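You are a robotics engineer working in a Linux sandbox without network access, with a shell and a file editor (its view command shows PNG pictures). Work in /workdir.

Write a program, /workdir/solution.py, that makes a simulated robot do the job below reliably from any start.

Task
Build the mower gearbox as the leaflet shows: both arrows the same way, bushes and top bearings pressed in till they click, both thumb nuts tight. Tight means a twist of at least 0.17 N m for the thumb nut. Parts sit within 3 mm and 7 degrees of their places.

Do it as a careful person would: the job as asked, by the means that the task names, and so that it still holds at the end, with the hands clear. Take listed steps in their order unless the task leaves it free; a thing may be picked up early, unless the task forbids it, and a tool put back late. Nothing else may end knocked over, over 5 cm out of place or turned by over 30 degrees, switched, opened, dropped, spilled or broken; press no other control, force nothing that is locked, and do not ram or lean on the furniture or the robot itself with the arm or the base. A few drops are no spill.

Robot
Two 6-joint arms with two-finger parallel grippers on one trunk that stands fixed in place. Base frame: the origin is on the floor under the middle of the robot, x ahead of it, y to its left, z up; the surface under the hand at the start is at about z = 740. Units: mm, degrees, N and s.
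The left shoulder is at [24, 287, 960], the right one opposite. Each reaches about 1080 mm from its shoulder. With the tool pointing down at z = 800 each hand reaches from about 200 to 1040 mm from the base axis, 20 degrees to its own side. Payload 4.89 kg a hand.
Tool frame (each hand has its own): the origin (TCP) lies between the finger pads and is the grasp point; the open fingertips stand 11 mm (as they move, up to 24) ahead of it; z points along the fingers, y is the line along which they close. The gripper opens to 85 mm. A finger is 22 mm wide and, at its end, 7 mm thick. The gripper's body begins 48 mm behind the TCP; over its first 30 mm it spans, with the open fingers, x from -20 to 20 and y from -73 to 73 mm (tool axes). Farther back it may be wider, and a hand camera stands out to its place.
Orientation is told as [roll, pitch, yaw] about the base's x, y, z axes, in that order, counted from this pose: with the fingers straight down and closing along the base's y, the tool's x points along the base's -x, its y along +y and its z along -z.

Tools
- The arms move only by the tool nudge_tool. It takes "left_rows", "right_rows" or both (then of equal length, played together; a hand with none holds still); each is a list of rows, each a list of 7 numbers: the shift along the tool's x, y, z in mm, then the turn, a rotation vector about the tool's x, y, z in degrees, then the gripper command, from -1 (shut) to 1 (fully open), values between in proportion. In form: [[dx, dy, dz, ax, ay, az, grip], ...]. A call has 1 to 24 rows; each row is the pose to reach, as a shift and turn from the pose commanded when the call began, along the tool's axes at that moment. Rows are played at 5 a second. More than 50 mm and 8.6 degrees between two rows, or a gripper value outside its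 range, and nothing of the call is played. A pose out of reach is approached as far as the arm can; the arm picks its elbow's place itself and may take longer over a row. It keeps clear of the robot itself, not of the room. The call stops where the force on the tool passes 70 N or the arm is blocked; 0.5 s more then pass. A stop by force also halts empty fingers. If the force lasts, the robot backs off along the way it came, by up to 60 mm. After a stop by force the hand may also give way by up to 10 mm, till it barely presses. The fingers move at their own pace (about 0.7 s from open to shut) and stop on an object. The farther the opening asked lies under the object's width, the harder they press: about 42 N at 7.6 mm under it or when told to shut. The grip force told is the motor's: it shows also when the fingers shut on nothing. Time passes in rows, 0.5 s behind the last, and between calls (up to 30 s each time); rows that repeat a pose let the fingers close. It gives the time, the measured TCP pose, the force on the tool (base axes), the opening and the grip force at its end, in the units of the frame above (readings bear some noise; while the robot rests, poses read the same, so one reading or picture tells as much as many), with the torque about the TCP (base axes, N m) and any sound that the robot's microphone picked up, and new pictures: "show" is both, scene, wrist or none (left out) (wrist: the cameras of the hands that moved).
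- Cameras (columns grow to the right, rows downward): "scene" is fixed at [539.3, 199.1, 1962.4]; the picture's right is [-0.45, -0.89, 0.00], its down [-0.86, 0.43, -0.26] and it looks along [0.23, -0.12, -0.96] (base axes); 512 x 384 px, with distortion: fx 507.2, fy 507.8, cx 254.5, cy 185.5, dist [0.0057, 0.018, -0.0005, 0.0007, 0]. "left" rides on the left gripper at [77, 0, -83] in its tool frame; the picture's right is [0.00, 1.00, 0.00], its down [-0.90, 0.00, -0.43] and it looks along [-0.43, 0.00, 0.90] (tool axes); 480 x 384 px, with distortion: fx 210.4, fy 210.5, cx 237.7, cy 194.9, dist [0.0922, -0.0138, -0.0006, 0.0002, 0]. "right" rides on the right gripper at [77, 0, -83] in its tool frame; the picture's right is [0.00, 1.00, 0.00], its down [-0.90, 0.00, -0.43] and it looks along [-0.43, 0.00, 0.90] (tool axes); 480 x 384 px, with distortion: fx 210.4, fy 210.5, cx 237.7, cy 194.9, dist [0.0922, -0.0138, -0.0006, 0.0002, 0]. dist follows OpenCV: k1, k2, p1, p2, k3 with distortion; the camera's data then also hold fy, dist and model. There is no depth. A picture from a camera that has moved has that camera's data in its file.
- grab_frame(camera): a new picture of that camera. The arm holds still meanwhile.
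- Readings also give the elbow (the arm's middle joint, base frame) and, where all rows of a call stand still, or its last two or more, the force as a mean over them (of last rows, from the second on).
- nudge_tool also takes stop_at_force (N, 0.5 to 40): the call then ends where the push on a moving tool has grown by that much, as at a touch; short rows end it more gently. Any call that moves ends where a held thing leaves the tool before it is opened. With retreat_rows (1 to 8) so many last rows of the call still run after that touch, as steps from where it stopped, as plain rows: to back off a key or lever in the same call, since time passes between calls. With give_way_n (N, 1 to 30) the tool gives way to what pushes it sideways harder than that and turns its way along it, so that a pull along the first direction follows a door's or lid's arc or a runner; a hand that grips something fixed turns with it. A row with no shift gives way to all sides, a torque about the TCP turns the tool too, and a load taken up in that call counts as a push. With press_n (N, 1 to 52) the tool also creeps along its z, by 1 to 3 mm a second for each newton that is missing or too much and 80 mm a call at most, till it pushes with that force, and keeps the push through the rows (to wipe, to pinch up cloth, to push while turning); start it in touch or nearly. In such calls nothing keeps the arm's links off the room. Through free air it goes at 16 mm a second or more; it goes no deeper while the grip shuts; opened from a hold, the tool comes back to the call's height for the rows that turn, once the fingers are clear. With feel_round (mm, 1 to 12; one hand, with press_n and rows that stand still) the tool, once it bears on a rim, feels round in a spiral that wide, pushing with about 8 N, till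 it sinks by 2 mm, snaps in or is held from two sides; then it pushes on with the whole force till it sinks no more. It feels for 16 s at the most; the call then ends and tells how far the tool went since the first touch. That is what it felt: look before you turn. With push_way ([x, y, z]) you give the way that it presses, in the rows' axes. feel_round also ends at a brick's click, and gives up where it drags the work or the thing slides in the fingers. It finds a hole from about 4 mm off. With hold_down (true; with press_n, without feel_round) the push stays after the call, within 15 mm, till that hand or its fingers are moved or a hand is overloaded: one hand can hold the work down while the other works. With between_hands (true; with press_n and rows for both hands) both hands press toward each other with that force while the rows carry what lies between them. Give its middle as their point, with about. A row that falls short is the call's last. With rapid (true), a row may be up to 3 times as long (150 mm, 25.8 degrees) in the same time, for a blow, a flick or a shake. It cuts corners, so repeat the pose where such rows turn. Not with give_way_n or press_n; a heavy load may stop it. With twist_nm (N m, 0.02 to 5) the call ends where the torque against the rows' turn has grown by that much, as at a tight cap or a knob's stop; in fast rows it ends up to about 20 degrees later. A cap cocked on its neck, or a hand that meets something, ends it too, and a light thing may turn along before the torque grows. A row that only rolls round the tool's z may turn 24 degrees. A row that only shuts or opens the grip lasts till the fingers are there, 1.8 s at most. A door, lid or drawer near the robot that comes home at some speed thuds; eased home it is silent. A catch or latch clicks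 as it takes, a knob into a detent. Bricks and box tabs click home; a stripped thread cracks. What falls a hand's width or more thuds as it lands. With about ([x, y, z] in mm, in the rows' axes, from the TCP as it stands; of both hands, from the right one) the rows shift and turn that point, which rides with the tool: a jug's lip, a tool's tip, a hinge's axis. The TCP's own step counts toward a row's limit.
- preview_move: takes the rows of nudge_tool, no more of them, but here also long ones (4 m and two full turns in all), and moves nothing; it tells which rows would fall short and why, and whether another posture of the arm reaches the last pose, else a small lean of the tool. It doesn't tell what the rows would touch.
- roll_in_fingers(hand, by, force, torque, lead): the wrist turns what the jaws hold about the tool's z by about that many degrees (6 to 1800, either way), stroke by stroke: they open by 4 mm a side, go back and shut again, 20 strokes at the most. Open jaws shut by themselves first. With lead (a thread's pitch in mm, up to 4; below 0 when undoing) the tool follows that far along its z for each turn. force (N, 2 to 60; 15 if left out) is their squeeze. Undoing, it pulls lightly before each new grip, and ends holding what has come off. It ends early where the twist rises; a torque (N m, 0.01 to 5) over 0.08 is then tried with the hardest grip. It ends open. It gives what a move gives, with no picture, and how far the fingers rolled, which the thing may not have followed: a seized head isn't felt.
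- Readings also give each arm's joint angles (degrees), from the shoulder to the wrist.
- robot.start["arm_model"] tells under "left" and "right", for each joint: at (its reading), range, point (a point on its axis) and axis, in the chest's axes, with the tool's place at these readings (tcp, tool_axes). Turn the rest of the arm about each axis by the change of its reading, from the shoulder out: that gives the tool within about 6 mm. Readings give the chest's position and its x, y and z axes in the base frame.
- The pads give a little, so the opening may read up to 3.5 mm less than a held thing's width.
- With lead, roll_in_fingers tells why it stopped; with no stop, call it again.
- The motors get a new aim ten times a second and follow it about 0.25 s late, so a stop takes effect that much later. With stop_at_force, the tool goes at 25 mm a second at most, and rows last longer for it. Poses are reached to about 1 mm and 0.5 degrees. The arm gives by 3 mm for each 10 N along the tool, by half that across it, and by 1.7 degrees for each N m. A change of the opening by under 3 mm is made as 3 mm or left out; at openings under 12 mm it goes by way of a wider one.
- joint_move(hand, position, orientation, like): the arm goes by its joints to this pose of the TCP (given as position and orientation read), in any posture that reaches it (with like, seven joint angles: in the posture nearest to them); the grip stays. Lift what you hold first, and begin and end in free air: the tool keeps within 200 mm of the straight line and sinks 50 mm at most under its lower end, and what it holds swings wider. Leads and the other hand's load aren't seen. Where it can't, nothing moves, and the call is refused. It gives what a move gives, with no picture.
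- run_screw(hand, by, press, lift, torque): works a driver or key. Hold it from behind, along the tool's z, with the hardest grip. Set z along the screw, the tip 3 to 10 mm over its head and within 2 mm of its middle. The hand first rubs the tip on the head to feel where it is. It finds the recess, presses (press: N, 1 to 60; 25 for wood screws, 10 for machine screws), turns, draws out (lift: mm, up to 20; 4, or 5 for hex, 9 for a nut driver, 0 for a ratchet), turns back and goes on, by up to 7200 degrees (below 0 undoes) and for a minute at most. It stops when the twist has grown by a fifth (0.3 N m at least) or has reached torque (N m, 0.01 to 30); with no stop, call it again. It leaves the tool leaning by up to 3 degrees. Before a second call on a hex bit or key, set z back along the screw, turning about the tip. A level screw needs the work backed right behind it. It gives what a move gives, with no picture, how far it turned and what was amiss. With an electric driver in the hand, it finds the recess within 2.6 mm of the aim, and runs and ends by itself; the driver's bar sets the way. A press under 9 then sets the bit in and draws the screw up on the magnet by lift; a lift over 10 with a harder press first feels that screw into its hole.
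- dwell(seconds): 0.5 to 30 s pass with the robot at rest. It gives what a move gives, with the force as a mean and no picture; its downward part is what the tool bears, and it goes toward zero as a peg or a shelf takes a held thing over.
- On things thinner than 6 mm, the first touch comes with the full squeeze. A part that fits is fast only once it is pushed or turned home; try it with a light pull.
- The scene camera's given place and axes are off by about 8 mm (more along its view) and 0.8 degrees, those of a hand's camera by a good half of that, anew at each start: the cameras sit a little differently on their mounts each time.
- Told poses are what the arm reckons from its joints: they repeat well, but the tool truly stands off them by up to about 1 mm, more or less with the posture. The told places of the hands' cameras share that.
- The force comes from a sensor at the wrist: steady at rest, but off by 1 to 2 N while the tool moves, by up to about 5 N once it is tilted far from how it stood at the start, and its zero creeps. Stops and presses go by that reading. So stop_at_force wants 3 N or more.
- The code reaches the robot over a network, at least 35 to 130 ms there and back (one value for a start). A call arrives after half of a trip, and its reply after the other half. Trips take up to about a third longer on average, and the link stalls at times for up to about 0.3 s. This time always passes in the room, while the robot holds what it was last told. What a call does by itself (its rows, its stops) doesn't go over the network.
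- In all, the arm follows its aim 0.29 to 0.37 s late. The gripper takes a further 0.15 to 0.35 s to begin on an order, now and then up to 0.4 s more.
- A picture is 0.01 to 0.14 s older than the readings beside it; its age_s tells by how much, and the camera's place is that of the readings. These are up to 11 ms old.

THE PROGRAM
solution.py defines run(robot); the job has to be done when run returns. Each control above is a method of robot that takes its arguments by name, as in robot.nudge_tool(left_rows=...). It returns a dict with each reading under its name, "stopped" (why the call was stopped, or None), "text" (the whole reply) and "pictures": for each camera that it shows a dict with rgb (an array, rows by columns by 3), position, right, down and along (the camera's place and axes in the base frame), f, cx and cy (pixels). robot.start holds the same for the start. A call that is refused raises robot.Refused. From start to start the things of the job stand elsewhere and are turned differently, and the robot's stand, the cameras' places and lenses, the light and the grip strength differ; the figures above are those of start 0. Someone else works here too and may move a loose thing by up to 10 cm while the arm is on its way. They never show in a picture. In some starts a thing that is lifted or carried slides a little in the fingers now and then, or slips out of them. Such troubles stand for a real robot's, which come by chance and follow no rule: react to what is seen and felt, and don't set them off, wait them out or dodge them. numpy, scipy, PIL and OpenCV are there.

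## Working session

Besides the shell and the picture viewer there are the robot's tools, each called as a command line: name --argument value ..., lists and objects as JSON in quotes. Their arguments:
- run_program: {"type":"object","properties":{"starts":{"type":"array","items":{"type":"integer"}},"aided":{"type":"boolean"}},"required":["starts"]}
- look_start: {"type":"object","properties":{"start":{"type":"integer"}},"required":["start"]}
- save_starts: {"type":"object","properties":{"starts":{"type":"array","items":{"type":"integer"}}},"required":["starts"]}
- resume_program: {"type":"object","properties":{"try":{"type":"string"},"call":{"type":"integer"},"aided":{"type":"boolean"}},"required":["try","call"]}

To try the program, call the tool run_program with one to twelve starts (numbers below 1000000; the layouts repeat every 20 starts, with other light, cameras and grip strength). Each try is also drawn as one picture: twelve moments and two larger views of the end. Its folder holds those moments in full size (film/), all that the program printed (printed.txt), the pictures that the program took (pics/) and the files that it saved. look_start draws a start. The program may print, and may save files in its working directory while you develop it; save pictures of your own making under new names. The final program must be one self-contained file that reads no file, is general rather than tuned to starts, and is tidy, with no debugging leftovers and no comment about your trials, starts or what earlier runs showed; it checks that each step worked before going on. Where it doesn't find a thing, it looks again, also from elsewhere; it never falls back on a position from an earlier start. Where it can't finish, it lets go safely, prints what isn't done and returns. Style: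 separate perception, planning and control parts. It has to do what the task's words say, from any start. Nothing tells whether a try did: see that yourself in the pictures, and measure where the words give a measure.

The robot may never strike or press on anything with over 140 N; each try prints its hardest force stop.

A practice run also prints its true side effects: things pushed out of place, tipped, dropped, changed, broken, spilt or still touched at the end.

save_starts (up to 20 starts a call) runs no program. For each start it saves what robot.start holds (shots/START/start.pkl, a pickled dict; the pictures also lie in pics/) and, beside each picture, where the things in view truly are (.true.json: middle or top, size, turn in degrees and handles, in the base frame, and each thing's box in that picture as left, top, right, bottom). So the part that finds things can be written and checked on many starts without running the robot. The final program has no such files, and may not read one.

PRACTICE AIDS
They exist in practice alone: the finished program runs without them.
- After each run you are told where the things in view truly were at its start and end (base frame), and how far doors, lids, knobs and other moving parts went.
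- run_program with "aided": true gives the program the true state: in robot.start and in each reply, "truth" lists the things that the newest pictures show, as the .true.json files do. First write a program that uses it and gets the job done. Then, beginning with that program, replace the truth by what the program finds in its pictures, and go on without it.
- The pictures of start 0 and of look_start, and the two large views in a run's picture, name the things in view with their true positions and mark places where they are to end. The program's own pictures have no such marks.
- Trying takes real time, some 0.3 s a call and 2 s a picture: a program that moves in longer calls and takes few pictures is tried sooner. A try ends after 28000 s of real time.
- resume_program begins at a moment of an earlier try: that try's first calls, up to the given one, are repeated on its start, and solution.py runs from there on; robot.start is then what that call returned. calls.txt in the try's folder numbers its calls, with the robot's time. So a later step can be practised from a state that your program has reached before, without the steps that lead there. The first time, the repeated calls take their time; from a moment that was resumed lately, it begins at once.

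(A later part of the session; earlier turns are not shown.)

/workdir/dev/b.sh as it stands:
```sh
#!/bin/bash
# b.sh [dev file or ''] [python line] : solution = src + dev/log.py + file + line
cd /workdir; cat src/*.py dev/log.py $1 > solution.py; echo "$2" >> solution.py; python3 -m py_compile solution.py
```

```bash
cd /workdir; cat src/16_strays.py; cat dev/per.py
```

```text
# ----------------------------------------------------------------------------------------------
# Perception: parts that have been dropped or moved
# ----------------------------------------------------------------------------------------------

TINTS = {'steel': (-0.45, 0.89), 'bronze': (0.73, -0.68), 'brass': (0.0, -1.0)}


class Change:
    """What is new in a picture, against an earlier one from the same pose."""

    def __init__(self, before, after):
        pixels = np.indices(after.rgb.shape[1::-1]).T
        same = before.project(after.on_level(pixels, BENCH_Z + DECK_TOP)).reshape(pixels.shape)
        old, new = (cv2.GaussianBlur(tones, (0, 0), 1.0) for tones in (before.sample(before.tones(), same), after.tones()))
        new -= np.median(new - old, (0, 1))
        beyond = np.maximum(new - cv2.dilate(old, None), cv2.erode(old, None) - new).max(2)
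        self.view, self.news = after, np.clip(beyond / 0.06 - 0.5, 0, 1) * before.clear(same) * (after.mask > 0)

    def at(self, points, blur=0.5):
        return self.view.sample(cv2.GaussianBlur(self.news, (0, 0), blur), self.view.project(points))

    def favours(self, part, unseen):
        """From -0.4 where a part's silhouette is as it was before, to 0.6 where all of it is new."""
        points = np.concatenate([Outline.circle((0, 0, z), 0.7 * radius, count=10).points for bottom, top, radius in part.kind.tiers
                                 for z in np.linspace(bottom + 1, top - 1, 6)]) @ part.axes.T + part.origin
        return np.where(self.view.sees(points), self.at(points) - 0.4, unseen).mean()


class Ground:
    """Where a stray part can be: on the bench or on what stands there, or upright in one of its perches."""

    def __init__(self, base, supports, leaflet, perches, others, disproved, change):
        self.base, self.leaflet, self.perches, self.others, self.disproved, self.change = base, leaflet, perches, others, disproved, change
        self.studs = np.array([base.point(along) for along in STUDS])
        supports = supports[np.linalg.norm(supports[:, None, :2] - self.studs[:, :2], axis=2).min(1) > 4.5]
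        self.heights, self.tree = np.r_[supports[:, 2], BENCH_Z], cKDTree(supports[:, :2])

    def under(self, points):
        nearest = self.tree.query(points[:, :2], 8, distance_upper_bound=5.0)[1]
        return np.c_[points[:, :2], self.heights[nearest].max(1)]

    def gap(self, point):
        return self.tree.query(point[:2])[0]

    def off_limits(self, point):
        """Whether a place is at the leaflet or beyond what the arms reach."""
        return point[0] > 1100 or abs(point[1]) > 760 or np.linalg.norm((self.leaflet - point)[:, :2], axis=1).min(initial=99) < 15

    def free(self, part):
        at_stud = part.kind not in (DOWEL, NUT) and min(apart(part.foot, stud) for stud in self.studs) < 9
        level = [1, 1, part.kind not in SHAFTS or part.tilt != 0]
        return not (at_stud or self.off_limits(part.foot)) and all(np.linalg.norm((part.middle - other.middle) * level) > 9 for other in self.others)

    def rate(self, sighting):
        """How far a sighting can be trusted. Steel hardly stands out on the gearbox, so there it counts whether it is new."""
        part = sighting.part
        on_base = beside(part.foot, self.base, BASE_HALF) < 8
        like_flange = on_base and beside(part.foot, self.base, COVER_HALF) > 0 and abs(part.tilt - 90) < 8
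        novelty = self.change.favours(part, -0.25 * like_flange) if self.change and on_base else -0.25 * like_flange
        like_stain = max(0.35 - sighting.agreement, 0)
        missed = sum(alike(part, other) for other in self.disproved)
        return sighting.score + novelty - 2 * like_stain - 0.12 * missed - 0.5 * (not self.free(part))


def alike(a, b):
    agreement = a.axes[:, 2] @ b.axes[:, 2]
    return a.kind is b.kind and np.linalg.norm(a.foot - b.foot) < 6 and (abs(agreement) if a.kind.alike_both_ways else agreement) > 0.8


def tint(metal, hues):
    """How far colours are off the wood's, towards a metal's: from about 0 to 1."""
    return np.clip(hues @ np.float32(TINTS[metal]) / 0.35, -0.3, 1)


@lru_cache(maxsize=8)
def picture_tint(view, metal):
    return tint(metal, view.hues(np.indices(view.rgb.shape[1::-1]).T).astype(np.float32))


@lru_cache
def tinted_tiers(kind, standing):
    """The rims of the tiers that show a part's colour. The side of a standing shaft only mirrors the wood."""
    tiers = ((kind.height - 3, kind.height, kind.radius),) if standing and kind in SHAFTS else kind.cores + kind.walls
    return np.array([np.concatenate([Outline.circle((0, 0, z), radius, count=20).points for z in (bottom, top)]) for bottom, top, radius in tiers])


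def stands_out(view, part, shifts):
    """For each shift of a part, how well its silhouette matches a patch of its colour in the picture (up to 1)."""
    rims = tinted_tiers(part.kind, part.tilt == 0) @ part.axes.T + part.origin
    hulls, middle = view.project(rims), rims.mean((0, 1))
    margin = 2 + round(4 * view.focus[0] / np.linalg.norm(middle - view.eye))
    corner = np.floor(np.min(hulls, (0, 1))) - margin
    size = np.ceil(np.max(hulls, (0, 1)) - corner).astype(int) + margin + 1
    cover = np.zeros(size[::-1] * 3, np.uint8)
    for hull in hulls:
        cv2.fillConvexPoly(cover, cv2.convexHull(np.round(3 * (hull - corner) + 1).astype(np.int32)), 255)
    cover = cv2.GaussianBlur(cv2.resize(cover, size, interpolation=cv2.INTER_AREA), (0, 0), 1.0)
    cells = np.argwhere(cv2.distanceTransform((cover < 128).view(np.uint8), cv2.DIST_L2, 3).T < margin)
    cells = cells[view.clear(cells + corner)][::1 + len(cells) * len(shifts) // 100000]
    inside = cover.T[tuple(cells.T)] / 255
    if (inside > 0.5).sum() < 8:
        return np.zeros(len(shifts))
    pixels = cells + corner + (view.project(middle + shifts) - view.project(middle))[:, None]
    tints = view.sample(picture_tint(view, part.kind.metal), pixels)
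    return tints @ (inside - inside.mean()) / len(inside) / np.sqrt((inside.var() + 1e-6) * (tints.var(1) + 0.02))


def weigh(views, part, shifts, blur):
    """The shift of a part that suits the pictures best, by its edges and its silhouette alike."""
    edges, extent = 0.0, 1
    for view in views:
        outline = part.outline(view.eye)
        edges += match(view, outline, shifts, blur)
        extent += max(view.sees(outline.points).sum(), 0.75 * len(outline.points))
    scores = edges / extent + np.mean([stands_out(view, part, shifts) for view in views], 0)
    return Sighting(replace(part, foot=part.foot + shifts[scores.argmax()]), edges[scores.argmax()] / extent, scores.max(), extent)


def rough_sightings(views, kind, tile, ground):
    """For each way that a part can lie on a square of places, where it suits the pictures. The best come first."""
    middle, feet = tile.mean(0), ground.under(tile)
    reach, step = np.ptp(tile[:, 0]), min(20.0, 600.0 / kind.height)
    sightings = [weigh(views, part, level_grid(1, 1.0), 1.5) for part in ground.perches if apart(part.foot, middle) < reach]
    for tilt in kind.rests:
        propped = kind in SHAFTS and tilt % 90
        if not propped or ground.gap(middle) < kind.height / 2 + reach / 2:
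            yaws = np.arange(0, 180 if kind.alike_both_ways and tilt == 90 else 360, step) if tilt % 180 else [0.0]
            sightings += [weigh(views, Part(kind, middle, yaw, tilt), (tile if propped else feet) - middle, 1.5) for yaw in yaws]
    return sorted((sighting for sighting in sightings if ground.free(sighting.part)), key=lambda sighting: -sighting.score)


def settle(views, part, ground):
    """Brings a part's place, and its tilt unless it stands, to where they suit the pictures best."""
    kind = part.kind
    angle = 60 / (kind.height + kind.radius)
    for step in (2.0, 1.0, 1.0, 0.5):
        turns, rises = ([(0, 0), (2, 0), (-2, 0), (0, 1), (0, -1)], (-0.5, 0, 0.5)) if part.tilt % 180 else ([(0, 0)], (0,))
        trials = [Part(kind, part.middle - kind.depth(part.tilt + tilt) * UP, part.yaw + yaw, part.tilt + tilt) for yaw, tilt in np.multiply(turns, angle * step)]
        shifts = np.concatenate([level_grid(step, step / 2) + rise * step * UP for rise in rises])
        best = max((weigh(views, trial, shifts, 0.8) for trial in trials), key=lambda sighting: sighting.score)
        part = best.part
    part.foot[2] = max(part.foot[2], BENCH_Z)
    best.score = ground.rate(best) - 0.3 * (len(views) < 2)
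    return best


def spaced(spots, distance, count):
    """The first of the spots that keep this distance from each other."""
    chosen = []
    for spot in spots:
        if len(chosen) < count and all(apart(spot, other) > distance for other in chosen):
            chosen.append(spot)
    return chosen


def likely_spots(views, kind, ground):
    """Places where the pictures show a speck of a part's colour, or something new."""
    level, spacing = min(kind.radius, kind.height / 2), 8 + kind.radius / 2
    specks = Chart(views, partial(tint, kind.metal), BENCH_Z + level, 7 + 2 * int(kind.radius / 3)).peaks(300, 0.4 + kind.radius / 12)
    specks = [speck for speck in specks if not ground.off_limits(speck) and all(apart(speck, other.foot) > other.kind.radius for other in ground.others)]
    on_base = [speck for speck in specks if beside(speck, ground.base, BASE_HALF) == 0]
    on_bench = [speck for speck in specks if beside(speck, ground.base, BASE_HALF) > 0]
    if ground.change:
        spots = ground.under(ground.base.point(BODY_MIDDLE) + level_grid(180, 4))
        news = ground.change.at(spots + level * UP, 2.5)
        on_base = spaced(spots[np.argsort(-news)[:np.sum(news > 0.25)]], spacing, 7) + on_base
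    return spaced(on_bench, spacing, 12) + spaced(on_base, spacing, 9)


def find_strays(views, kind, last, ground):
    """Searches pictures for a part that was last known to be at a place. Gives the likeliest sightings first."""
    tiles = [np.r_[spot[:2], BENCH_Z] + level_grid(6 + max(kind.radius, kind.height / 2) / 2, 2.0) for spot in likely_spots(views, kind, ground)]
    tiles += [np.r_[last[:2], BENCH_Z] + shift + level_grid(18, 2.0) for shift in level_grid(36, 36)]
    sightings, found = [], []
    for tile in tiles:
        if near := views_on(views, tile.mean(0) + 10 * UP, 4):
            sightings += [settle(near, rough.part, ground) for rough in rough_sightings(near, kind, tile, ground)[:1]]
    for sighting in sorted(sightings, key=lambda sighting: 0.0005 * min(apart(sighting.part.foot, last), 400) - sighting.score):
        if sighting.score > 0.6 and all(apart(sighting.part.foot, other.part.foot) > 10 for other in found):
            found.append(sighting)
    return found


def examine(views, guess, ground):
    """Tells from close pictures how a part lies near a guess.

    Of two ways to lie that fit about equally, the one that explains more edges wins, or else standing upright.
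    """
    kind, views, chosen = guess.kind, views_on(views, guess.middle, 4), []
    if not views:
        return Sighting(guess, 0.0, 0.0)
    for rough in rough_sightings(views, kind, np.r_[guess.foot[:2], BENCH_Z] + level_grid(9, 1.5), ground):
        rivals = [part for part in chosen if part.tilt == rough.part.tilt]
        if len(rivals) < 2 and not any(alike(rough.part, part) for part in rivals):
            chosen.append(rough.part)
    sightings = [settle(views, part, ground) for part in chosen + [guess]]
    most, steadiness = max(sighting.extent for sighting in sightings), 0.1 if kind.cores else 0.03
    return max(sightings, key=lambda each: each.score + (each.agreement - 0.3) * (each.extent / most - 1) + steadiness * (each.part.tilt == 0))
import glob,pickle,time,json,sys
src=''.join(open(f).read() for f in sorted(glob.glob('/workdir/src/*.py')))
exec(compile(src,'/workdir/tmp/all.py','exec')); open('/workdir/tmp/all.py','w').write(src)
np.set_printoptions(suppress=True, precision=2, linewidth=200)
def load(run):
    L=pickle.load(open(f'/workdir/runs/{run}/log.pkl','rb')); cams={'left':Camera(),'right':Camera()}; out=[]
    for t,c,r,last in L:
        if c=='scene': continue
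        R=Rotation.from_euler('xyz',last[c+'_orientation'],degrees=True).as_matrix()@TOOL_DOWN
        v=View(r['pictures'][c],cams[c],np.array(last[c+'_position']),R,last[c+'_grip_width']); v.tag=t; v.side=c; v.truth=r.get('truth'); out.append(v)
    return out,cams
def draw(v,outlines,f=2,box=None,mask=False):
    im=v.rgb[:,:,::-1].copy()
    if mask: im[v.clear<.5]=im[v.clear<.5]*0.6+np.array([100,0,0])
    im=cv2.resize(im,None,fx=f,fy=f,interpolation=cv2.INTER_CUBIC)
    for o in outlines:
        for u in v.project(o.points): cv2.circle(im,tuple(np.round((u+.5)*f*16-8).astype(int).tolist()),12,(0,255,0),-1,cv2.LINE_AA,4)
    if box is not None:
        c,r=box; c=v.project(np.array(c,float)); im=cv2.getRectSubPix(im,(int(2*r*f),int(2*r*f)),tuple((c*f).tolist()))
    return im
def sheet(ims,n,path='/workdir/tmp/a.png'):
    ims=list(ims); ims+=[ims[0]*0]*(-len(ims)%n); cv2.imwrite(path,np.vstack([np.hstack(ims[i:i+n]) for i in range(0,len(ims),n)]))
STARTS='21 22 23 24 25 26 29 30 32 33 36 39'.split()
def loadcal(s):
    vs,cams=load('020_start'+str(s)); c=pickle.load(open(f'/workdir/tmp/cal/{s}.pkl','rb'))
    for h in cams: cams[h].error,cams[h].wood=c[h][:2]
    for v in vs: v.mount(v.camera.error)
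    th={}
    for v in vs:
        for t in (v.truth or []): th[(t['name'],tuple(t['centre']))]=t
    for f in glob.glob(f'/workdir/shots/{int(s)%20}/pics/*.true.json'):
        for t in json.load(open(f))['things']: th[(t['name'],tuple(t['centre']))]=t
    return vs,cams,Frame(c['left'][2],c['left'][3]),list(th.values())
def load2(run):
    L=pickle.load(open(f'/workdir/runs/{run}/log.pkl','rb')); cams={'left':Camera(),'right':Camera()}; out=[]
    for e in L:
        c=cams[e['side']]; c.error,c.wood=e['error'],e['wood']
    for e in L:
        pic=dict(e['pic']); pic['rgb']=cv2.imdecode(pic['rgb'],1)
        v=View(pic,cams[e['side']],e['position'],e['axes'],e['width'])
        for k in ('call','side','truth','step','hold'): setattr(v,k,e[k])
        v.tag=e.get('tag'); out.append(v)
    return out,cams
```

```bash
cd /workdir; dev/b.sh dev/near.py "NEAR.update(p=.25,low=.35,stroke=.8)"
```

```text
(no output)
```

run_program --starts '[6,7,8,9,10,11]' --aided true

```text
start 6: the program ran to its end; ended at 8116 s after 3704 calls; force stops 0; side effects: gb pulley on the floor; picture: runs/030_start6/film.png
truly, at the start (base frame, mm): gearbox base middle [838.0, -52.0, 783.0], turned -79.0 degrees; long shaft middle [955.0, 204.0, 793.0], turned -118.0 degrees; short shaft middle [936.0, 169.0, 783.0], turned -118.0 degrees; short shaft middle [918.0, 133.0, 783.0], turned -118.0 degrees; gear spacer middle [866.0, 319.0, 746.0], turned -118.0 degrees; large gear middle [722.0, 378.0, 752.0], turned -86.0 degrees; double gear middle [888.0, 400.0, 756.0], turned -97.0 degrees; small gear middle [639.0, 282.0, 750.0], turned 118.0 degrees; gearbox cover middle [933.0, -335.0, 768.0], turned 115.0 degrees; hollow dowel middle [806.0, 219.0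, 751.0], turned -22.0 degrees; hollow dowel middle [976.0, -45.0, 751.0], turned 76.0 degrees; belt pulley middle [692.0, -54.0, 751.0], turned 64.0 degrees; bronze bush middle [733.0, 223.0, 749.0], turned -163.0 degrees; bronze bush middle [983.0, -112.0, 749.0], turned 142.0 degrees; bronze bush middle [621.0, 86.0, 749.0], turned 105.0 degrees; top bearing middle [696.0, -168.0, 748.0], turned -24.0 degrees
truly, at the end (base frame, mm): gearbox base middle [751.0, -26.0, 783.0], turned -78.0 degrees; long shaft middle [740.0, 23.0, 794.0], turned 43.0 degrees; small gear middle [805.0, 233.0, 750.0], turned -123.0 degrees; gearbox cover middle [750.0, -25.0, 786.0], turned -78.0 degrees; top bearing middle [758.0, -61.0, 815.0], turned 173.0 degrees; top bearing middle [749.0, -19.0, 815.0], turned -151.0 degrees; top bearing middle [740.0, 23.0, 815.0], turned 90.0 degrees; thumb nut middle [732.0, 64.0, 821.0], turned 109.0 degrees; thumb nut middle [769.0, -116.0, 821.0], turned 103.0 degrees
of the fingers
short shaft: the short shaft could not be taken where it lay
short shaft: the short shaft could not be taken where it lay
short shaft: the short shaft could not be taken where it lay
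short shaft: the short shaft could not be taken where it lay
short shaft: the short shaft could not be taken where it lay
spacer: the spacer has slipped out of the fingers (low)
spacer: the spacer is not where it was
spacer: the spacer is not where it was
spacer: the spacer is not where it was
spacer: the spacer could not be taken where it lay
spacer: the spacer is not where it was
spacer: the spacer is not where it was
spacer: the spacer is not where it was
spacer: the spacer could not be taken where it lay
spacer: the fingers did not find the spacer
spacer: the spacer is not where it was
spacer: the spacer is not where it was
spacer: the spacer is not where it was
spacer: the spacer is not where it was
spacer: the spacer is not where it was
spacer: the spacer is not where it was
SKIPPED spacer it went wrong too often
double gear: the double gear has slipped out of the fingers
double gear: the double gear could not be taken where it lay
small gear: the small gear has slipped out of the fingers
small gear: the small gear could not be taken where it lay
small gear: the small gear is caught on something
small gear: the fingers did not find the small gear
small gear: the fingers did not find the small gear
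small gear: the small gear could not be taken where it lay
small gear: the small gear could not be taken where it lay
small gear: the fingers did not find the small gear
small gear: the small gear could not be taken where it lay
small gear: the fingers did not find the small gear
small gear: the fingers did not find the small gear
small gear: the small gear could not be taken where it lay
small gear: the fingers did not find the small gear
small gear: the fingers did not find the small gear
small gear: the small gear could not be taken where it lay
small gear: the fingers did not find the small gear
SKIPPED small gear it went wrong too often
cover: the cover has slipped out of the fingers (low)
thumb nut: the thumb nut has slipped out of the fingers
pulley: the pulley has slipped out of the fingers
pulley: the pulley could not be taken where it lay
pulley: the fingers did not find the pulley
pulley: the fingers did not find the pulley
pulley: the fingers did not find the pulley
SKIPPED pulley the pulley cannot be found
The gearbox is built.
clock 8116.3 cpu 1776

start 7: the program ran to its end; ended at 3427 s after 1548 calls; force stops 0; side effects: none; picture: runs/030_start7/film.png
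truly, at the start (base frame, mm): gearbox base middle [770.0, 81.0, 783.0], turned -38.0 degrees; long shaft middle [914.0, 445.0, 793.0], turned -85.0 degrees; short shaft middle [917.0, 405.0, 783.0], turned -85.0 degrees; short shaft middle [920.0, 365.0, 783.0], turned -85.0 degrees; gear spacer middle [649.0, 275.0, 746.0], turned -81.0 degrees; large gear middle [758.0, 475.0, 752.0], turned -99.0 degrees; double gear middle [811.0, 267.0, 756.0], turned 44.0 degrees; small gear middle [687.0, 535.0, 750.0], turned -88.0 degrees; gearbox cover middle [979.0, -221.0, 768.0], turned -10.0 degrees; hollow dowel middle [692.0, 347.0, 751.0], turned -114.0 degrees; hollow dowel middle [678.0, 237.0, 751.0], turned 67.0 degrees; belt pulley middle [746.0, -151.0, 751.0], turned -9.0 degrees; bronze bush middle [943.0, 284.0, 749.0], turned 56.0 degrees; bronze bush middle [895.0, 662.0, 749.0], turned -129.0 degrees; bronze bush middle [925.0, 108.0, 749.0], turned -82.0 degrees; top bearing middle [869.0, -117.0, 748.0], turned 0.0 degrees
truly, at the end (base frame, mm): gearbox base middle [752.0, 81.0, 783.0], turned -39.0 degrees; long shaft middle [713.0, 112.0, 794.0], turned 92.0 degrees; short shaft middle [747.0, 88.0, 784.0], turned -36.0 degrees; short shaft middle [810.0, 176.0, 745.0], turned 61.0 degrees; gear spacer middle [649.0, 275.0, 746.0], turned -81.0 degrees; large gear middle [758.0, 475.0, 752.0], turned -99.0 degrees; double gear middle [811.0, 267.0, 756.0], turned 44.0 degrees; small gear middle [687.0, 535.0, 750.0], turned -88.0 degrees; gearbox cover middle [979.0, -221.0, 768.0], turned -10.0 degrees; belt pulley middle [746.0, -151.0, 751.0], turned -9.0 degrees; bronze bush middle [747.0, 85.0, 759.0], turned -23.0 degrees; bronze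 bush middle [713.0, 112.0, 757.0], turned -133.0 degrees; bronze bush middle [781.0, 58.0, 757.0], turned -78.0 degrees; top bearing middle [869.0, -117.0, 748.0], turned 0.0 degrees; top bearing middle [939.0, 20.0, 748.0], turned 140.0 degrees; top bearing middle [718.0, -85.0, 748.0], turned -109.0 degrees
dowel: the fingers did not find the dowel
dowel: the dowel has slipped out of the fingers (low)
SKIPPED dowel the dowel cannot be found
dowel: the dowel has slipped out of the fingers (low)
dowel: the fingers did not find the dowel
dowel: the fingers did not find the dowel
SKIPPED dowel the dowel cannot be found
short shaft: the short shaft has slipped out of the fingers (low)
short shaft: the short shaft could not be taken where it lay
short shaft: the short shaft does not go into its place
short shaft: the short shaft is not where it was
short shaft: the short shaft does not go into its place
short shaft: the short shaft is not where it was
short shaft: the short shaft does not go into its place
short shaft: the short shaft is not where it was
short shaft: the fingers did not find the short shaft
short shaft: the short shaft does not go into its place
short shaft: the short shaft is not where it was
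short shaft: something is in the way where the short shaft was to stand
short shaft: the short shaft does not go into its place
short shaft: the short shaft is not where it was
short shaft: the fingers did not find the short shaft
short shaft: the short shaft does not go into its place
SKIPPED short shaft it went wrong too often
Stopped: it went wrong too often. Not done: short shaft, short shaft, spacer, large gear, double gear, small gear, cover, thumb nut, thumb nut, top bearing, top bearing, top bearing, pulley, check of the bearings.
clock 3427.3 cpu 957

start 8: the program ran to its end; ended at 4693 s after 2039 calls; force stops 0; side effects: gb shaft0 on the floor; picture: runs/030_start8/film.png
truly, at the start (base frame, mm): gearbox base middle [822.0, 45.0, 783.0], turned -87.0 degrees; long shaft middle [886.0, 313.0, 793.0], turned -111.0 degrees; short shaft middle [872.0, 275.0, 783.0], turned -111.0 degrees; short shaft middle [857.0, 238.0, 783.0], turned -111.0 degrees; gear spacer middle [982.0, 274.0, 746.0], turned 105.0 degrees; large gear middle [927.0, 438.0, 752.0], turned 180.0 degrees; double gear middle [664.0, 446.0, 756.0], turned 87.0 degrees; small gear middle [710.0, 339.0, 750.0], turned -174.0 degrees; gearbox cover middle [940.0, -306.0, 768.0], turned -68.0 degrees; hollow dowel middle [683.0, 287.0, 751.0], turned 48.0 degrees; hollow dowel middle [801.0, 210.0, 751.0], turned -11.0 degrees; belt pulley middle [647.0, -140.0, 751.0], turned -31.0 degrees; bronze bush middle [715.0, 171.0, 749.0], turned 176.0 degrees; bronze bush middle [966.0, -8.0, 749.0], turned -173.0 degrees; bronze bush middle [651.0, 226.0, 749.0], turned -121.0 degrees; top bearing middle [728.0, 4.0, 748.0], turned -150.0 degrees
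truly, at the end (base frame, mm): gearbox base middle [778.0, 22.0, 783.0], turned -88.0 degrees; long shaft middle [441.0, 45.0, 5.0], turned 137.0 degrees; short shaft middle [740.0, 258.0, 777.0], turned -118.0 degrees; short shaft middle [857.0, 238.0, 783.0], turned -111.0 degrees; gear spacer middle [982.0, 274.0, 746.0], turned 105.0 degrees; large gear middle [927.0, 438.0, 752.0], turned 180.0 degrees; double gear middle [664.0, 446.0, 756.0], turned 87.0 degrees; small gear middle [710.0, 339.0, 750.0], turned -174.0 degrees; gearbox cover middle [940.0, -306.0, 768.0], turned -68.0 degrees; hollow dowel middle [775.0, 114.0, 758.0], turned 139.0 degrees; hollow dowel middle [782.0, -70.0, 758.0], turned -14.0 degrees; belt pulley middle [647.0, -140.0, 751.0], turned -31.0 degrees; bronze bush middle [778.0, 28.0, 757.0], turned -87.0 degrees; bronze bush middle [780.0, -15.0, 757.0], turned -166.0 degrees; bronze bush middle [777.0, 71.0, 757.0], turned -159.0 degrees; top bearing middle [681.0, 6.0, 748.0], turned -160.0 degrees
bush: the bush has slipped out of the fingers (low)
bush: the bush could not be taken where it lay
bush: the bush could not be taken where it lay
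bush: the bush could not be taken where it lay
bush: the bush is not where it was
bush: the bush could not be taken where it lay
bush: the bush has slipped out of the fingers
dowel: the dowel has slipped out of the fingers
dowel: the dowel could not be taken where it lay
long shaft: the long shaft has slipped out of the fingers
long shaft: the long shaft could not be taken where it lay
long shaft: the long shaft could not be taken where it lay
long shaft: the long shaft could not be taken where it lay
long shaft: the long shaft could not be taken where it lay
long shaft: the long shaft could not be taken where it lay
long shaft: the long shaft is not where it was
long shaft: the fingers did not find the long shaft
long shaft: the long shaft is not where it was
long shaft: the fingers did not find the long shaft
long shaft: the fingers did not find the long shaft
long shaft: the long shaft could not be taken where it lay
long shaft: the fingers did not find the long shaft
long shaft: the long shaft is not where it was
long shaft: the fingers did not find the long shaft
long shaft: the long shaft could not be taken where it lay
SKIPPED long shaft it went wrong too often
Stopped: it went wrong too often. Not done: long shaft, short shaft, short shaft, spacer, large gear, double gear, small gear, cover, thumb nut, thumb nut, top bearing, top bearing, top bearing, pulley, check of the bearings.
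clock 4692.8 cpu 2664

start 9: the program ran to its end; ended at 5235 s after 2414 calls; force stops 0; side effects: none; picture: runs/030_start9/film.png
truly, at the start (base frame, mm): gearbox base middle [819.0, -157.0, 783.0], turned -176.0 degrees; long shaft middle [824.0, 90.0, 793.0], turned -71.0 degrees; short shaft middle [837.0, 53.0, 783.0], turned -71.0 degrees; short shaft middle [850.0, 15.0, 783.0], turned -71.0 degrees; gear spacer middle [740.0, 33.0, 746.0], turned -143.0 degrees; large gear middle [936.0, 138.0, 752.0], turned -86.0 degrees; double gear middle [636.0, 257.0, 756.0], turned -78.0 degrees; small gear middle [726.0, 150.0, 750.0], turned -110.0 degrees; gearbox cover middle [967.0, -412.0, 768.0], turned -78.0 degrees; hollow dowel middle [729.0, -247.0, 751.0], turned 97.0 degrees; hollow dowel middle [891.0, -42.0, 751.0], turned 167.0 degrees; belt pulley middle [689.0, -333.0, 751.0], turned -68.0 degrees; bronze bush middle [703.0, -42.0, 749.0], turned -90.0 degrees; bronze bush middle [835.0, 169.0, 749.0], turned 41.0 degrees; bronze bush middle [711.0, 348.0, 749.0], turned -84.0 degrees; top bearing middle [982.0, -65.0, 748.0], turned -145.0 degrees
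truly, at the end (base frame, mm): gearbox base middle [819.0, -157.0, 783.0], turned -176.0 degrees; long shaft middle [868.0, -154.0, 794.0], turned -72.0 degrees; short shaft middle [824.0, -156.0, 784.0], turned -37.0 degrees; gear spacer middle [868.0, -154.0, 772.0], turned 76.0 degrees; large gear middle [781.0, -159.0, 778.0], turned 62.0 degrees; small gear middle [868.0, -153.0, 788.0], turned -66.0 degrees; gearbox cover middle [819.0, -157.0, 786.0], turned -177.0 degrees; hollow dowel middle [910.0, -151.0, 758.0], turned -97.0 degrees; belt pulley middle [867.0, -154.0, 835.0], turned -49.0 degrees; bronze bush middle [868.0, -154.0, 757.0], turned 76.0 degrees; bronze bush middle [782.0, -159.0, 757.0], turned -157.0 degrees; bronze bush middle [825.0, -156.0, 757.0], turned 94.0 degrees; top bearing middle [782.0, -159.0, 815.0], turned 174.0 degrees; top bearing middle [825.0, -156.0, 815.0], turned 63.0 degrees; thumb nut middle [911.0, -151.0, 821.0], turned -47.0 degrees; thumb nut middle [727.0, -163.0, 821.0], turned 17.0 degrees
bush: the bush has slipped out of the fingers
bush: the bush could not be taken where it lay
long shaft: the long shaft has slipped out of the fingers
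long shaft: the long shaft could not be taken where it lay
short shaft: the short shaft has slipped out of the fingers
short shaft: the fingers did not find the short shaft
short shaft: the short shaft has slipped out of the fingers
short shaft: the short shaft could not be taken where it lay
spacer: the spacer has slipped out of the fingers (low)
spacer: the spacer could not be taken where it lay
spacer: the spacer is not where it was
spacer: the spacer is not where it was
spacer: the spacer is not where it was
spacer: the spacer is not where it was
spacer: the left arm is held up on its way
spacer: the left arm is held up on its way
spacer: the left arm is held up on its way
spacer: the left arm is held up on its way
spacer: the left arm is held up on its way
spacer: the left arm is held up on its way
spacer: the left arm is held up on its way
spacer: the left arm is held up on its way
spacer: the left arm is held up on its way
spacer: the left arm is held up on its way
SKIPPED spacer it went wrong too often
large gear: the large gear has slipped out of the fingers
cover: the cover has slipped out of the fingers (low)
thumb nut: the thumb nut has slipped out of the fingers
thumb nut: the thumb nut has slipped out of the fingers (low)
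thumb nut: the thumb nut does not catch the thread this way up
top bearing: the top bearing has slipped out of the fingers
pulley: the pulley has slipped out of the fingers
The gearbox is built.
clock 5234.5 cpu 1371

start 10: the program ran to its end; ended at 6553 s after 2860 calls; force stops 0; side effects: none; picture: runs/030_start10/film.png
truly, at the start (base frame, mm): gearbox base middle [832.0, 83.0, 783.0], turned -87.0 degrees; long shaft middle [902.0, 388.0, 793.0], turned -91.0 degrees; short shaft middle [901.0, 348.0, 783.0], turned -91.0 degrees; short shaft middle [900.0, 308.0, 783.0], turned -91.0 degrees; gear spacer middle [612.0, 300.0, 746.0], turned -76.0 degrees; large gear middle [958.0, 191.0, 752.0], turned 13.0 degrees; double gear middle [719.0, 453.0, 756.0], turned 115.0 degrees; small gear middle [726.0, 564.0, 750.0], turned -42.0 degrees; gearbox cover middle [948.0, -2.0, 768.0], turned 92.0 degrees; hollow dowel middle [714.0, 73.0, 751.0], turned 18.0 degrees; belt pulley middle [664.0, -239.0, 751.0], turned -113.0 degrees; bronze bush middle [652.0, 263.0, 749.0], turned 130.0 degrees; bronze bush middle [646.0, 149.0, 749.0], turned -34.0 degrees; bronze bush middle [718.0, 33.0, 749.0], turned -178.0 degrees; top bearing middle [655.0, -158.0, 748.0], turned -174.0 degrees; top bearing middle [948.0, -364.0, 748.0], turned 176.0 degrees
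truly, at the end (base frame, mm): gearbox base middle [767.0, 39.0, 783.0], turned -87.0 degrees; long shaft middle [765.0, 87.0, 794.0], turned 84.0 degrees; short shaft middle [767.0, 45.0, 784.0], turned 115.0 degrees; short shaft middle [769.0, 2.0, 784.0], turned -36.0 degrees; gear spacer middle [612.0, 300.0, 746.0], turned -76.0 degrees; large gear middle [958.0, 191.0, 752.0], turned 13.0 degrees; double gear middle [719.0, 453.0, 756.0], turned 115.0 degrees; small gear middle [726.0, 564.0, 750.0], turned -42.0 degrees; gearbox cover middle [948.0, -2.0, 768.0], turned 92.0 degrees; hollow dowel middle [772.0, -53.0, 758.0], turned -48.0 degrees; belt pulley middle [664.0, -239.0, 751.0], turned -113.0 degrees; bronze bush middle [769.0, 2.0, 757.0], turned -80.0 degrees; bronze bush middle [765.0, 88.0, 757.0], turned -33.0 degrees; bronze bush middle [767.0, 45.0, 757.0], turned -172.0 degrees; top bearing middle [655.0, -158.0, 748.0], turned -174.0 degrees; top bearing middle [948.0, -364.0, 748.0], turned 176.0 degrees
bush: the bush has slipped out of the fingers (low)
bush: the bush could not be taken where it lay
bush: the bush could not be taken where it lay
bush: the bush could not be taken where it lay
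bush: the fingers did not find the bush
bush: the bush could not be taken where it lay
bush: the bush has slipped out of the fingers
bush: the bush could not be taken where it lay
dowel: the dowel has slipped out of the fingers (low)
dowel: the dowel could not be taken where it lay
dowel: the fingers did not find the dowel
dowel: the fingers did not find the dowel
dowel: the dowel could not be taken where it lay
dowel: the fingers did not find the dowel
dowel: the fingers did not find the dowel
SKIPPED dowel the dowel cannot be found
short shaft: the short shaft is not where it was
short shaft: the short shaft is not where it was
short shaft: the short shaft has slipped out of the fingers (low)
short shaft: the short shaft could not be taken where it lay
short shaft: the short shaft could not be taken where it lay
short shaft: the short shaft could not be taken where it lay
short shaft: the short shaft could not be taken where it lay
short shaft: the short shaft could not be taken where it lay
short shaft: the short shaft could not be taken where it lay
short shaft: the short shaft could not be taken where it lay
short shaft: the short shaft could not be taken where it lay
short shaft: the short shaft could not be taken where it lay
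short shaft: the short shaft could not be taken where it lay
short shaft: the short shaft could not be taken where it lay
short shaft: the short shaft could not be taken where it lay
short shaft: the short shaft could not be taken where it lay
short shaft: the short shaft could not be taken where it lay
SKIPPED short shaft it went wrong too often
Stopped: it went wrong too often. Not done: short shaft, spacer, large gear, double gear, small gear, cover, thumb nut, thumb nut, top bearing, top bearing, top bearing, pulley, check of the bearings.
clock 6553.3 cpu 2432

start 11: the program ran to its end; ended at 5166 s after 2066 calls; force stops 1, the hardest at 70 N; side effects: none; picture: runs/030_start11/film.png
truly, at the start (base frame, mm): gearbox base middle [718.0, 4.0, 783.0], turned 173.0 degrees; long shaft middle [852.0, 286.0, 793.0], turned -130.0 degrees; short shaft middle [826.0, 255.0, 783.0], turned -130.0 degrees; short shaft middle [800.0, 225.0, 783.0], turned -130.0 degrees; gear spacer middle [805.0, 384.0, 746.0], turned 41.0 degrees; large gear middle [750.0, 125.0, 752.0], turned 31.0 degrees; double gear middle [854.0, 130.0, 756.0], turned 168.0 degrees; small gear middle [698.0, 277.0, 750.0], turned 143.0 degrees; gearbox cover middle [909.0, -395.0, 768.0], turned 110.0 degrees; hollow dowel middle [950.0, 273.0, 751.0], turned 53.0 degrees; hollow dowel middle [770.0, -104.0, 751.0], turned -180.0 degrees; belt pulley middle [661.0, -504.0, 751.0], turned 7.0 degrees; bronze bush middle [678.0, 117.0, 749.0], turned -25.0 degrees; bronze bush middle [911.0, -34.0, 749.0], turned -103.0 degrees; bronze bush middle [811.0, 444.0, 749.0], turned -151.0 degrees; top bearing middle [673.0, -335.0, 748.0], turned 45.0 degrees
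truly, at the end (base frame, mm): gearbox base middle [718.0, 4.0, 783.0], turned 173.0 degrees; long shaft middle [766.0, -2.0, 794.0], turned 104.0 degrees; short shaft middle [826.0, 255.0, 783.0], turned -130.0 degrees; short shaft middle [724.0, 4.0, 784.0], turned -136.0 degrees; gear spacer middle [805.0, 384.0, 746.0], turned 41.0 degrees; large gear middle [793.0, 147.0, 752.0], turned 25.0 degrees; double gear middle [854.0, 130.0, 756.0], turned 168.0 degrees; small gear middle [698.0, 277.0, 750.0], turned 143.0 degrees; gearbox cover middle [909.0, -395.0, 768.0], turned 110.0 degrees; belt pulley middle [661.0, -504.0, 751.0], turned 7.0 degrees; bronze bush middle [767.0, -1.0, 757.0], turned 147.0 degrees; bronze bush middle [681.0, 9.0, 757.0], turned 151.0 degrees; bronze bush middle [724.0, 4.0, 757.0], turned 122.0 degrees; top bearing middle [673.0, -335.0, 748.0], turned 45.0 degrees; top bearing middle [756.0, -360.0, 748.0], turned -155.0 degrees; top bearing middle [714.0, -194.0, 748.0], turned -175.0 degrees
bush: the bush has slipped out of the fingers
bush: the bush did not click
bush: the bush did not click
bush: the bush has slipped out of the fingers
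long shaft: the long shaft has slipped out of the fingers
long shaft: the large gear has slipped out of the fingers
short shaft: the short shaft has slipped out of the fingers (low)
short shaft: the short shaft could not be taken where it lay
short shaft: the short shaft could not be taken where it lay
short shaft: the fingers did not find the short shaft
short shaft: the short shaft could not be taken where it lay
short shaft: the short shaft could not be taken where it lay
short shaft: the short shaft could not be taken where it lay
short shaft: the short shaft could not be taken where it lay
short shaft: the short shaft could not be taken where it lay
short shaft: the short shaft could not be taken where it lay
short shaft: the short shaft could not be taken where it lay
short shaft: the short shaft could not be taken where it lay
short shaft: the short shaft could not be taken where it lay
short shaft: the short shaft could not be taken where it lay
short shaft: the short shaft could not be taken where it lay
short shaft: the fingers did not find the short shaft
SKIPPED short shaft it went wrong too often
Stopped: it went wrong too often. Not done: short shaft, short shaft, spacer, large gear, double gear, small gear, cover, thumb nut, thumb nut, top bearing, top bearing, top bearing, pulley, check of the bearings.
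clock 5166.3 cpu 2831
```

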